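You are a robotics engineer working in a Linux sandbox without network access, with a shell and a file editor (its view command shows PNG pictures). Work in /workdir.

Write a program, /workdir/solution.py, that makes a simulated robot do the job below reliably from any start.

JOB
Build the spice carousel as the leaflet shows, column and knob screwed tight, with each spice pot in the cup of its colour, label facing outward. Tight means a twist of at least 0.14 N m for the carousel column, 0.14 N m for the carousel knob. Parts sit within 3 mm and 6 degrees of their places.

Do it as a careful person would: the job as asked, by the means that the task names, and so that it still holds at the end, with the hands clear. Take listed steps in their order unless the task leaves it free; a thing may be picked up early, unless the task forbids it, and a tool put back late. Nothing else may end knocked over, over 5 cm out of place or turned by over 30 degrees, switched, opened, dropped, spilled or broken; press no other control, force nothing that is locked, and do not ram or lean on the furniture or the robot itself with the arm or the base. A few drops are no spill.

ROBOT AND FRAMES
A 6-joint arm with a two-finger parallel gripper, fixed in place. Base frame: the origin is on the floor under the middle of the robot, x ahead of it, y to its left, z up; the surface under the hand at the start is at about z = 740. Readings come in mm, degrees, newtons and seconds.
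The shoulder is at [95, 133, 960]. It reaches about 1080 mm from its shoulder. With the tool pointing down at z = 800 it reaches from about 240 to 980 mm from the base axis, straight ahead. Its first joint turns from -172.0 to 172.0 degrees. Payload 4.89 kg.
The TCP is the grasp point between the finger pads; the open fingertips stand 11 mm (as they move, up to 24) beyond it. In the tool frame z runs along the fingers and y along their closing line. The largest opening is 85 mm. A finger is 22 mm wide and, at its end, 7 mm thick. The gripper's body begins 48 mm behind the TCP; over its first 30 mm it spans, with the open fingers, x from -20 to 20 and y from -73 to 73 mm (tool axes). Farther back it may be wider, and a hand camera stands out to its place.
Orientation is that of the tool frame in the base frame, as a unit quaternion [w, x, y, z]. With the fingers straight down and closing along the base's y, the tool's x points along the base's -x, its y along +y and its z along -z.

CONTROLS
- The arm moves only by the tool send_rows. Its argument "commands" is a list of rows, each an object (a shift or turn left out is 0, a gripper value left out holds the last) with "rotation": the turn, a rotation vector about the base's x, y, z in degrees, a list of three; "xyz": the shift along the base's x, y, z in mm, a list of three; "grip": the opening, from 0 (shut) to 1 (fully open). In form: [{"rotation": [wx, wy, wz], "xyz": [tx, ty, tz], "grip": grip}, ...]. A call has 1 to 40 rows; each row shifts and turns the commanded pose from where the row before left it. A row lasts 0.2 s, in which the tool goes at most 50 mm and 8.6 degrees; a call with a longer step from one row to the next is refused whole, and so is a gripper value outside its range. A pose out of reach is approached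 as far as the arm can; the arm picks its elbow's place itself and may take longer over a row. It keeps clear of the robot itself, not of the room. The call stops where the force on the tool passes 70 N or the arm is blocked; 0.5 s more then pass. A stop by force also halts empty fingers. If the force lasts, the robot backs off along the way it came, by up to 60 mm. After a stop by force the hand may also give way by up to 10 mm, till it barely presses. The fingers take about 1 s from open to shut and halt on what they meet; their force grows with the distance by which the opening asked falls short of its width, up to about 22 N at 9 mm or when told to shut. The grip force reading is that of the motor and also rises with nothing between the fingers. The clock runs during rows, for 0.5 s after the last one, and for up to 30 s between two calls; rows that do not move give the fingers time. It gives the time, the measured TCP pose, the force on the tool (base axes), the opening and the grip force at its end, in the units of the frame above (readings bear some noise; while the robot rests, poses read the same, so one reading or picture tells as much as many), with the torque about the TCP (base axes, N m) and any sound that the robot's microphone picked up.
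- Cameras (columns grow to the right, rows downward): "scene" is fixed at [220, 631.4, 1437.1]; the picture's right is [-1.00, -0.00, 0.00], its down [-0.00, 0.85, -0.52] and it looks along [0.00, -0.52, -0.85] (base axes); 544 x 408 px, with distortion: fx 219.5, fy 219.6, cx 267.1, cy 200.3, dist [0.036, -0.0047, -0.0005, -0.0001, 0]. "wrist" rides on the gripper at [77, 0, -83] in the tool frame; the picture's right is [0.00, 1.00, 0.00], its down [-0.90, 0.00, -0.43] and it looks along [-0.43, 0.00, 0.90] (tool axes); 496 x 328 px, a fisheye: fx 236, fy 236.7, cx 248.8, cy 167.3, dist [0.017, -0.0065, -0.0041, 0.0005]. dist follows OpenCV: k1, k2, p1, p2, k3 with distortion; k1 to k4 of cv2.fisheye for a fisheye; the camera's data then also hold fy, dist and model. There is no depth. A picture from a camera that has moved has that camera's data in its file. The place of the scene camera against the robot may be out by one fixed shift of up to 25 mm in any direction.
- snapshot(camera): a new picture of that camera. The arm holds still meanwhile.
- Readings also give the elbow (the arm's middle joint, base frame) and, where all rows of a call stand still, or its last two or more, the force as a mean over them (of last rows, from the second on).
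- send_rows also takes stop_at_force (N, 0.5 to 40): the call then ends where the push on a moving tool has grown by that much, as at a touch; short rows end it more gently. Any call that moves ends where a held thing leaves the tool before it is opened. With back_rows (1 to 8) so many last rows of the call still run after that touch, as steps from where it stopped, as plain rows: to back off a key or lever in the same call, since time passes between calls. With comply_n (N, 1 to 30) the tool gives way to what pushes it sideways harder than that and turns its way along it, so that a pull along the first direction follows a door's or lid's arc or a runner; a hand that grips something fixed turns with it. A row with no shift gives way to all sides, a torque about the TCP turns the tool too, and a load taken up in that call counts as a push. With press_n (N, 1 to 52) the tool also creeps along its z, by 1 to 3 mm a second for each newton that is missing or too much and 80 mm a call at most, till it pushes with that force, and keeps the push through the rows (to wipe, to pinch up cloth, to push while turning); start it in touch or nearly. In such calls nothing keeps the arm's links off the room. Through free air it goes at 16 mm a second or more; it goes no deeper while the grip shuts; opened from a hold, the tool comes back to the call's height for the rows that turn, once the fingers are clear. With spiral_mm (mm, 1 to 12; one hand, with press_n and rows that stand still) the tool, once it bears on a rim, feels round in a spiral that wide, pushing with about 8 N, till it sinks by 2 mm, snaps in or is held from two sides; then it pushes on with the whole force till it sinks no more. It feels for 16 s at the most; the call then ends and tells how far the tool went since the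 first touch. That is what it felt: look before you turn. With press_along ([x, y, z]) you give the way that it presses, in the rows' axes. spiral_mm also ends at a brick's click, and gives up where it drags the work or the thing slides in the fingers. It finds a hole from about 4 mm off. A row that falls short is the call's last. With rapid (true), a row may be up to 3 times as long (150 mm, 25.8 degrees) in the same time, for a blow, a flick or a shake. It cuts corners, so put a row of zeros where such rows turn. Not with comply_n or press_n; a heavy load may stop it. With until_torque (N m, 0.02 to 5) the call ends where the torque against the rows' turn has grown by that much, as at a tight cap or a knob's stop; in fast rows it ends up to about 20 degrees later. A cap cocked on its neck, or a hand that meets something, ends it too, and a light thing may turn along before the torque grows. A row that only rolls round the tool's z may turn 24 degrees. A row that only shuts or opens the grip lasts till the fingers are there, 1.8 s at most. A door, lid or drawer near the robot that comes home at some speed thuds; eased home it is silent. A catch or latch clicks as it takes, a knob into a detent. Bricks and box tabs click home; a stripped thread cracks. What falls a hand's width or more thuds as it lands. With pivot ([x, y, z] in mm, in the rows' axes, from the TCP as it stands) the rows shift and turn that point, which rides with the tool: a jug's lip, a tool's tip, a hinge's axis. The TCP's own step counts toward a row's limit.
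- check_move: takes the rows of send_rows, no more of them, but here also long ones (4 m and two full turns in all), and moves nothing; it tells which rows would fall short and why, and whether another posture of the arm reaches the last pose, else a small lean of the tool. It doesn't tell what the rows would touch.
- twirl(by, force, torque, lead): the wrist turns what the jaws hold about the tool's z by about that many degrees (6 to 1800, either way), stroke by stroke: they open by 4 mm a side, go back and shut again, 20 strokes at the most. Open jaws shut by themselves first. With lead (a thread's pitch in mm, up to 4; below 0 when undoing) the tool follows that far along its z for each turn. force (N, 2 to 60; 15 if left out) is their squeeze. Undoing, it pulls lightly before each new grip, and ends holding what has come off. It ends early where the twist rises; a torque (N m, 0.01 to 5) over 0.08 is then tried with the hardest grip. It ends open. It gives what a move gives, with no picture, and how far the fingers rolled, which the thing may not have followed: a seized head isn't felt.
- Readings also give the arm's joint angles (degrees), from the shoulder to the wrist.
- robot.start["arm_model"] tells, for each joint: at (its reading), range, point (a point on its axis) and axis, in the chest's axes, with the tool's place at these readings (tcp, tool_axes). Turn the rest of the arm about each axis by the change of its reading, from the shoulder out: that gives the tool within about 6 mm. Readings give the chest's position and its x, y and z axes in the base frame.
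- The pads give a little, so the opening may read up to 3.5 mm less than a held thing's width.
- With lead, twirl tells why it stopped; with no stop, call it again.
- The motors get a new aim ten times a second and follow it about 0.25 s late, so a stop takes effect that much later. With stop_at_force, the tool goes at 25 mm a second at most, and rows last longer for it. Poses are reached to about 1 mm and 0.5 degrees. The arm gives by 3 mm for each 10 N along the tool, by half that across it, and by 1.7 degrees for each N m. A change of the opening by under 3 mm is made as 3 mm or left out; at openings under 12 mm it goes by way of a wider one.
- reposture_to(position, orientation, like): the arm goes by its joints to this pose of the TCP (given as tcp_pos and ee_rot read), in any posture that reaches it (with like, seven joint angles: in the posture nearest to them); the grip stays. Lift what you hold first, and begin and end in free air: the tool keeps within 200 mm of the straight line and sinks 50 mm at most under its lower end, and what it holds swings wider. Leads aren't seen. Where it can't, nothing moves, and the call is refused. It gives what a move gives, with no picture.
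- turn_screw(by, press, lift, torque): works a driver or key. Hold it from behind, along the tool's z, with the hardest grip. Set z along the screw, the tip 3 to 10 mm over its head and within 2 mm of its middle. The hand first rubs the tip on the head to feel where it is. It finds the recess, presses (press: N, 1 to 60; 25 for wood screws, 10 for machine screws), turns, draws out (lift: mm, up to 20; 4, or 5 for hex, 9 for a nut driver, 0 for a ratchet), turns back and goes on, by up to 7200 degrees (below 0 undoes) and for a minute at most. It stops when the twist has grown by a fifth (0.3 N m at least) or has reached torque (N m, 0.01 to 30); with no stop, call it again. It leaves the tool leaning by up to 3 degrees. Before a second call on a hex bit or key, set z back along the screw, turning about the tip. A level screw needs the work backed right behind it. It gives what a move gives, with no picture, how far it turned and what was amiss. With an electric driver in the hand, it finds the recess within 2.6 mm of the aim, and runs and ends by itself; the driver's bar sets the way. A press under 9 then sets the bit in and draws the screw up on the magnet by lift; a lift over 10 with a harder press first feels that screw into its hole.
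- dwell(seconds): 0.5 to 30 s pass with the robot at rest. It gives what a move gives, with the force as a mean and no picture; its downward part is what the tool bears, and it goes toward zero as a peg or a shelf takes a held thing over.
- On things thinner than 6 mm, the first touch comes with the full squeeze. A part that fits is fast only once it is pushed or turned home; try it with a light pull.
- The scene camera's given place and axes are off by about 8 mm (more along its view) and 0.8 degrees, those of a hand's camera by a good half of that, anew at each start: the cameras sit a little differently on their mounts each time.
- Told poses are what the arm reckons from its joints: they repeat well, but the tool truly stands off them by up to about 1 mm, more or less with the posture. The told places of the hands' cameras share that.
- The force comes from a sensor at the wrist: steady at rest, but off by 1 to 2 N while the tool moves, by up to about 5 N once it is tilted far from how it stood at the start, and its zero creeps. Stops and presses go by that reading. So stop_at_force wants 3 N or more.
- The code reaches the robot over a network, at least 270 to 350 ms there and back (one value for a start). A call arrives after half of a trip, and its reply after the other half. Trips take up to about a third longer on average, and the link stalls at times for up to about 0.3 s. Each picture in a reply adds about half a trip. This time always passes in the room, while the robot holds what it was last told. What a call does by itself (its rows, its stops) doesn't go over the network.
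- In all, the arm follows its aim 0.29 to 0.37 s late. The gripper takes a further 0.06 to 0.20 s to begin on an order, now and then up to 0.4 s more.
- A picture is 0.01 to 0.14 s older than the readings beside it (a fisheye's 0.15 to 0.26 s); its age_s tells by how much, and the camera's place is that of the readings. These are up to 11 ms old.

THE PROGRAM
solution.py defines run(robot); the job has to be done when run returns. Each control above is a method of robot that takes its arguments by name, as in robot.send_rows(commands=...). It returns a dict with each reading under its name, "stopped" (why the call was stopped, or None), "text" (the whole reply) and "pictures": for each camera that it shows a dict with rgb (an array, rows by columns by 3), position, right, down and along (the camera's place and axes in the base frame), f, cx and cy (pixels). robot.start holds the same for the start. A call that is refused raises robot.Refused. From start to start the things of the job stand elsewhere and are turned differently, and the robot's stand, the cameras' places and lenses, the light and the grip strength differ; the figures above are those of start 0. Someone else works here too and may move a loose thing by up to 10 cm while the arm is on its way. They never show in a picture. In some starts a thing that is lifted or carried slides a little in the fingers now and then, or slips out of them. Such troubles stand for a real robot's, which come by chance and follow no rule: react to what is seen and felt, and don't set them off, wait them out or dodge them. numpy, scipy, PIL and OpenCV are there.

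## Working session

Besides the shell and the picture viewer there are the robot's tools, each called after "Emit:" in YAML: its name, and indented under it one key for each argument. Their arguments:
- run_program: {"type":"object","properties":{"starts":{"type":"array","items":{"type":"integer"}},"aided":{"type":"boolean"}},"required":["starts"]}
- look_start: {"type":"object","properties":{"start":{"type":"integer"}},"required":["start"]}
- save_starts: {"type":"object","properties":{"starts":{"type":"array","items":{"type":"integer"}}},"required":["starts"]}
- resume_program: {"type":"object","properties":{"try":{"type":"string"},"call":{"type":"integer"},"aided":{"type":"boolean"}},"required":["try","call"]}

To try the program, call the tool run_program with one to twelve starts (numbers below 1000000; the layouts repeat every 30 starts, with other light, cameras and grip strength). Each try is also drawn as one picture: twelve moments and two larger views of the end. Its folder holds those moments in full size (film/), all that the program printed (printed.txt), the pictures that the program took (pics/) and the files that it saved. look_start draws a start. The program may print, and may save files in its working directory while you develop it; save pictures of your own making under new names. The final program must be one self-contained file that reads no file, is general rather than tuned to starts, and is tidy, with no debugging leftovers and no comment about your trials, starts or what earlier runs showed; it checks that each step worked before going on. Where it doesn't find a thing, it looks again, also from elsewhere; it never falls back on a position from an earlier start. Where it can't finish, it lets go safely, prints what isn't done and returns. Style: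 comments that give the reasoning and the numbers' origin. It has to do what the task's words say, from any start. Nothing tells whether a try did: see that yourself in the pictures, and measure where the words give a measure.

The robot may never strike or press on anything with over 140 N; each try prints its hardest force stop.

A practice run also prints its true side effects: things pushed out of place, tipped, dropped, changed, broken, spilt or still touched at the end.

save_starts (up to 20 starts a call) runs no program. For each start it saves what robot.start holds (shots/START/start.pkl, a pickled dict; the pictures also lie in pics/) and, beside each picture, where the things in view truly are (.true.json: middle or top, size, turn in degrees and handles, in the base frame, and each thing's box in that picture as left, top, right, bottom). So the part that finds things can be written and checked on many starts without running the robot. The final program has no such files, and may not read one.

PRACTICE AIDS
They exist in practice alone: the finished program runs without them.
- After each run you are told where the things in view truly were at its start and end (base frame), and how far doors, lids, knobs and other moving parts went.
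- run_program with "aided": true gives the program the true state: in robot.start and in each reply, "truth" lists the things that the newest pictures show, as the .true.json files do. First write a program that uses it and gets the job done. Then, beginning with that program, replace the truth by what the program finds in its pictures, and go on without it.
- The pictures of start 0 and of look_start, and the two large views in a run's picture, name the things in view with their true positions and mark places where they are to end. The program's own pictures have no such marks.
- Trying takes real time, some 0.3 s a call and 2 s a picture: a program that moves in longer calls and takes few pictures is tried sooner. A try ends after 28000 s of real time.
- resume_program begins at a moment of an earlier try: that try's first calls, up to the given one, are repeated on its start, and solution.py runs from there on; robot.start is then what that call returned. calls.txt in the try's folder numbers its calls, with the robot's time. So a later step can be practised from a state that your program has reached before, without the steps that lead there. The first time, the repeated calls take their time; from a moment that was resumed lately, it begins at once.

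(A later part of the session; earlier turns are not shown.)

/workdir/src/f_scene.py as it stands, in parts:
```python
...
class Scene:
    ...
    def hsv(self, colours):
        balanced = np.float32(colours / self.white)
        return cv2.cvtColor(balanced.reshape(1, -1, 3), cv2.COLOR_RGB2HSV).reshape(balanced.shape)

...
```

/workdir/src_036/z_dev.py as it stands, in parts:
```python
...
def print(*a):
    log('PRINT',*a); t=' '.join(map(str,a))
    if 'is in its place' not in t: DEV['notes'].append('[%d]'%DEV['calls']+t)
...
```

View /tmp/chk/end_side.png

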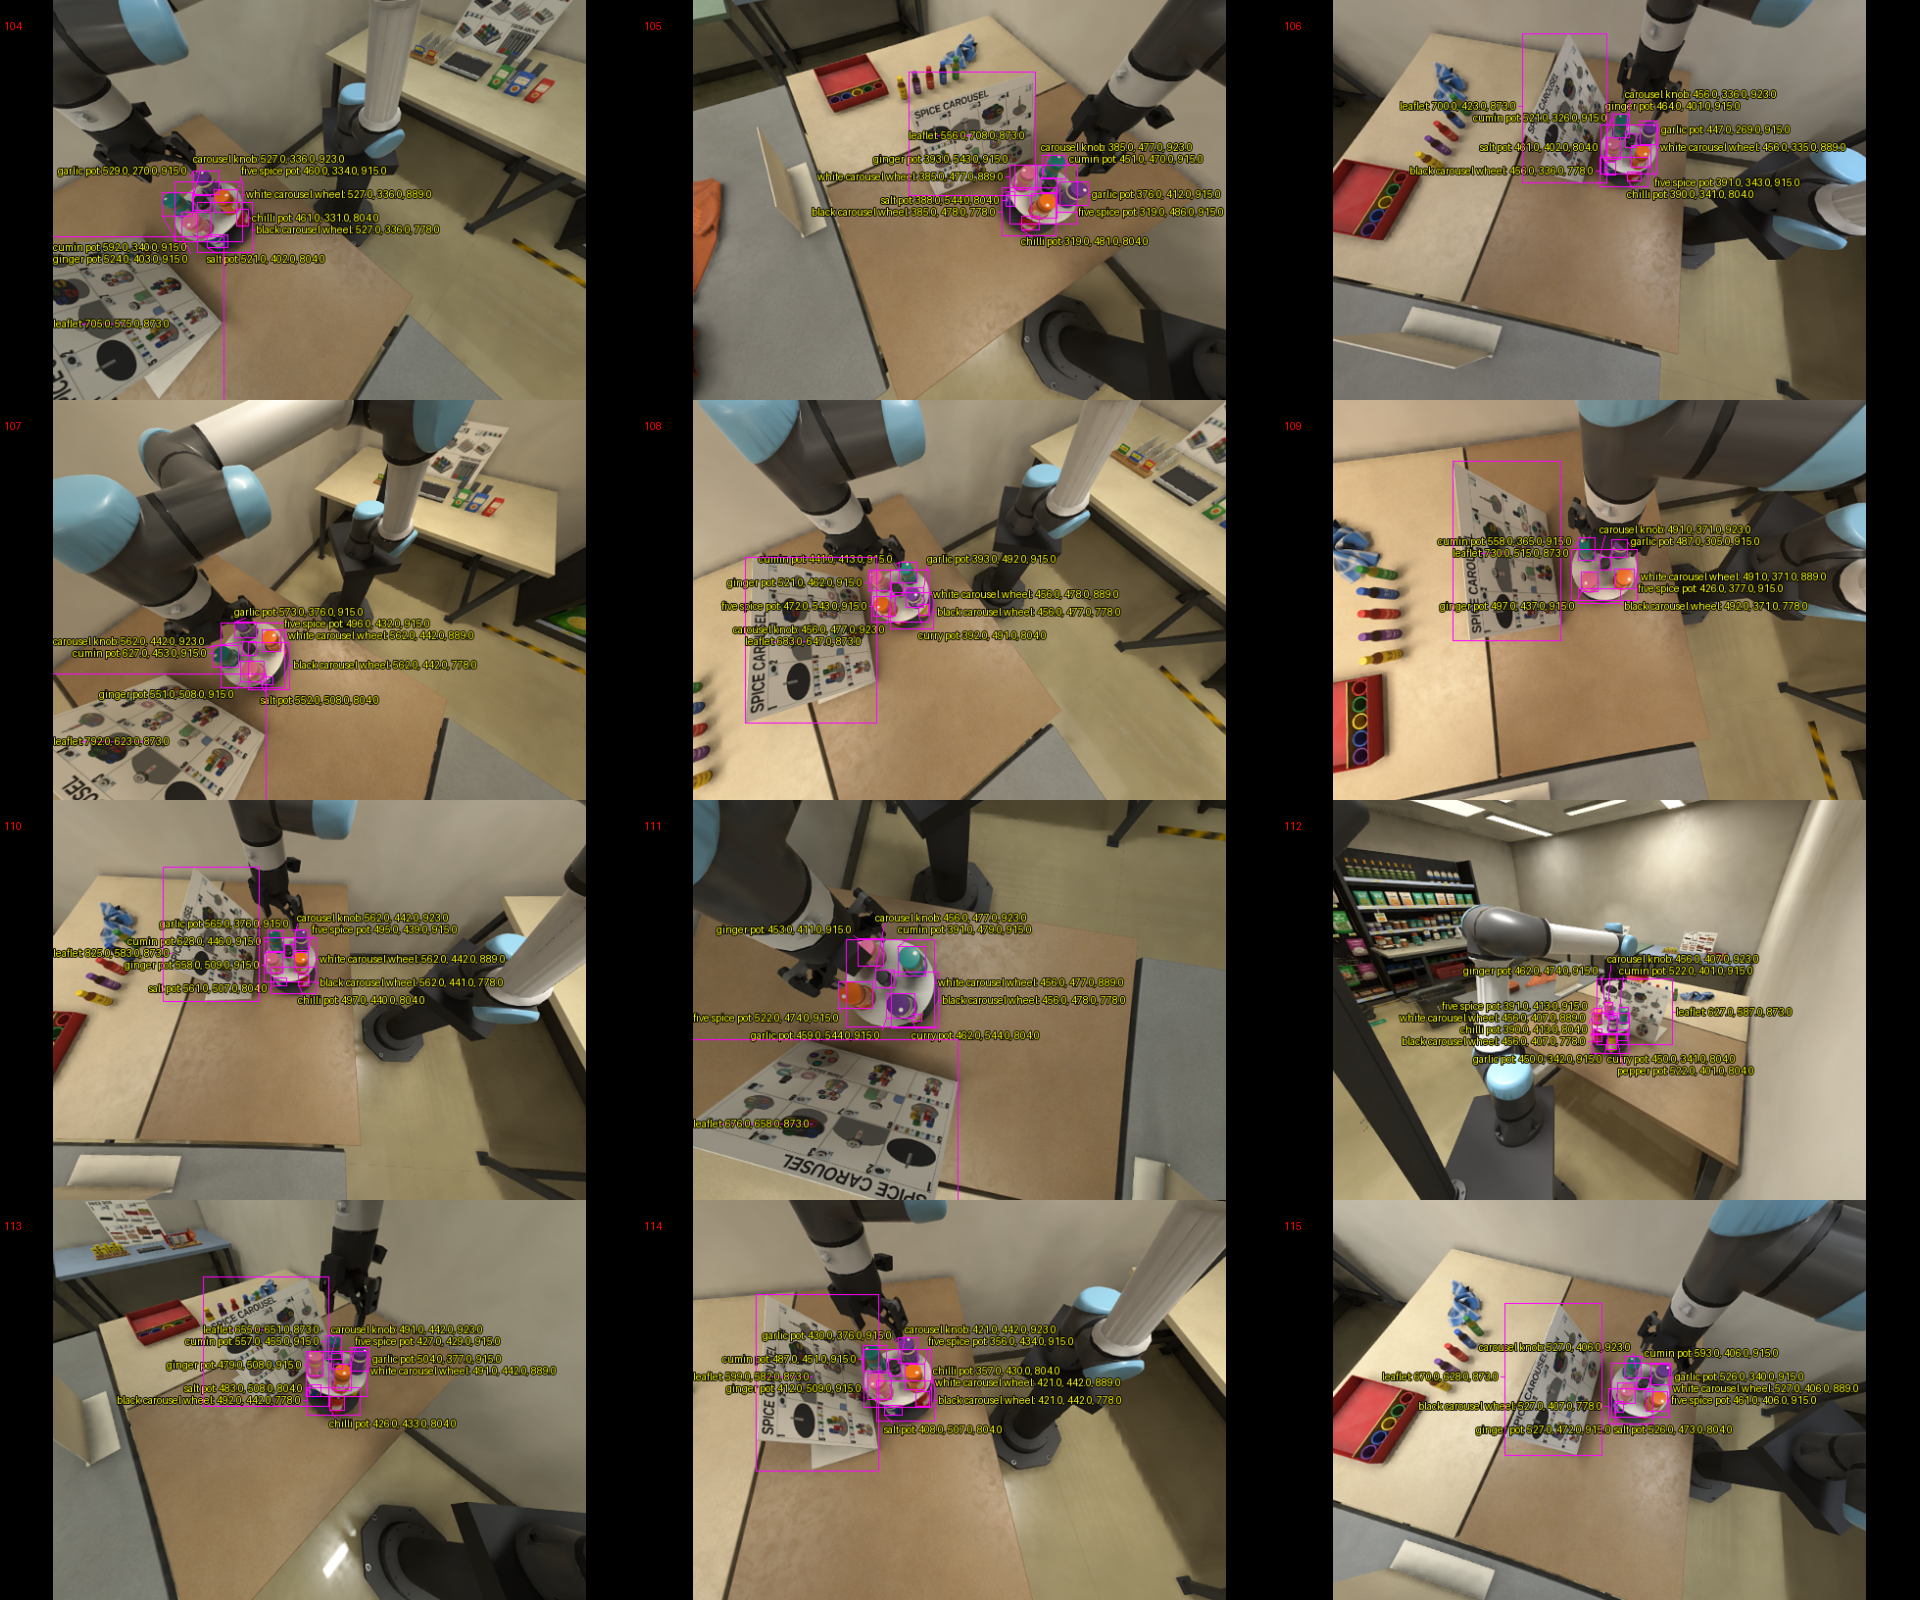

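```bash
cd /workdir && python - <<'E'
import glob, json, cv2, numpy as np
from PIL import Image, ImageDraw
ds=sorted(glob.glob('runs/036_start*'))
W,H=496,328
M=Image.new('RGB',(W*3,H*4))
def score(f):
    im=cv2.imread(f); hsv=cv2.cvtColor(im,cv2.COLOR_BGR2HSV)[20:250,130:380]
    h,s,v=hsv[...,0].astype(int),hsv[...,1],hsv[...,2]
    ok=(s>140)&(v>60)
    return min(int((ok&m).sum()) for m in [(h<5)|(h>175),(h>102)&(h<122),(h>45)&(h<78),(h>21)&(h<33)&(s>170)])
for i,d in enumerate(ds):
    fs=sorted(glob.glob(d+'/pics/*_wrist.png'))
    sc=[score(f) for f in fs]
    m=max(sc)
    good=[f for f,s in zip(fs,sc) if s>0.55*m]
    f=good[-1]
    print(d,m,[g.split('/')[-1][:3] for g in good])
    im=Image.open(f).convert('RGB').resize((W,H))
    ImageDraw.Draw(im).text((4,4),d[-3:]+' '+f.split('/')[-1],fill=(255,0,0))
    M.paste(im,((i%3)*W,(i//3)*H))
M.save('/tmp/chk/lower.png')
E
```

```text
runs/036_start104 759 ['181']
runs/036_start105 1545 ['179']
runs/036_start106 764 ['177']
runs/036_start107 925 ['175']
runs/036_start108 863 ['184', '186', '197', '202']
runs/036_start109 951 ['196']
runs/036_start110 932 ['183', '185', '197', '204']
runs/036_start111 1079 ['175', '178', '188', '195']
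runs/036_start112 837 ['175', '177', '187', '193']
runs/036_start113 865 ['197']
runs/036_start114 781 ['213']
runs/036_start115 611 ['175']
```

View /tmp/chk/lower.png

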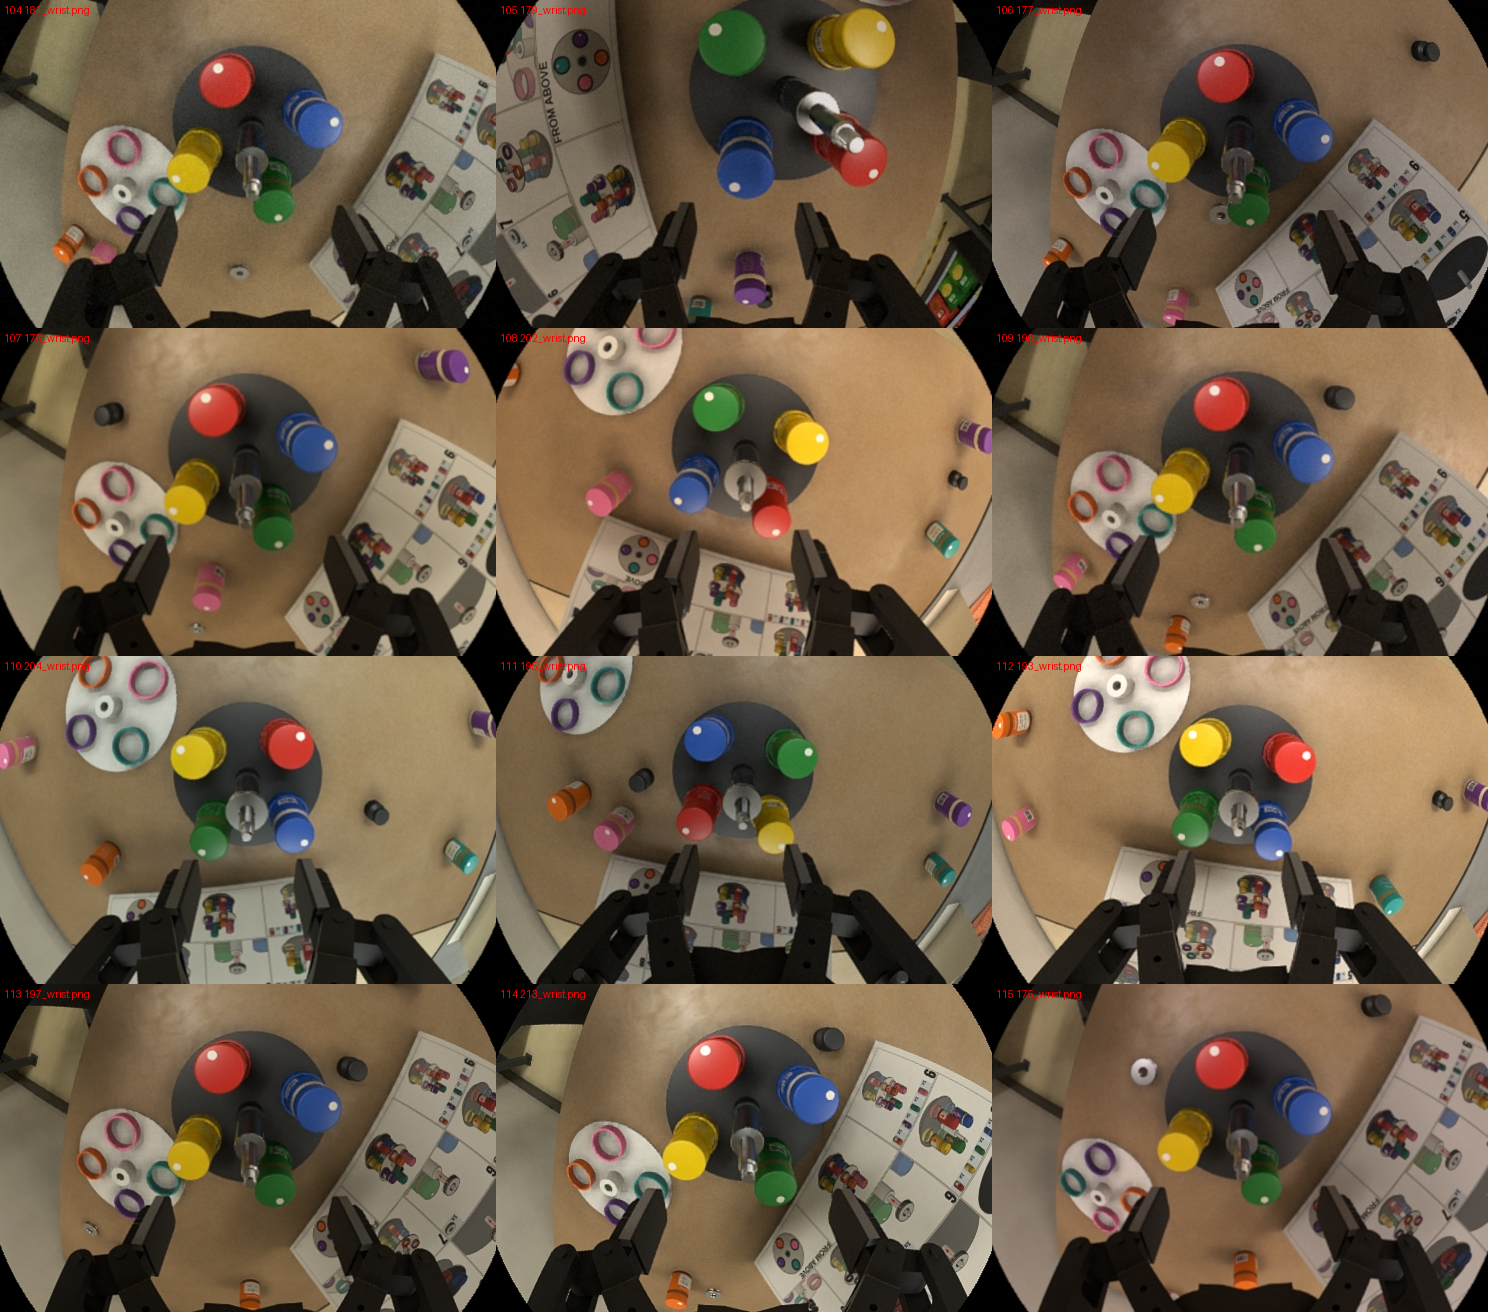

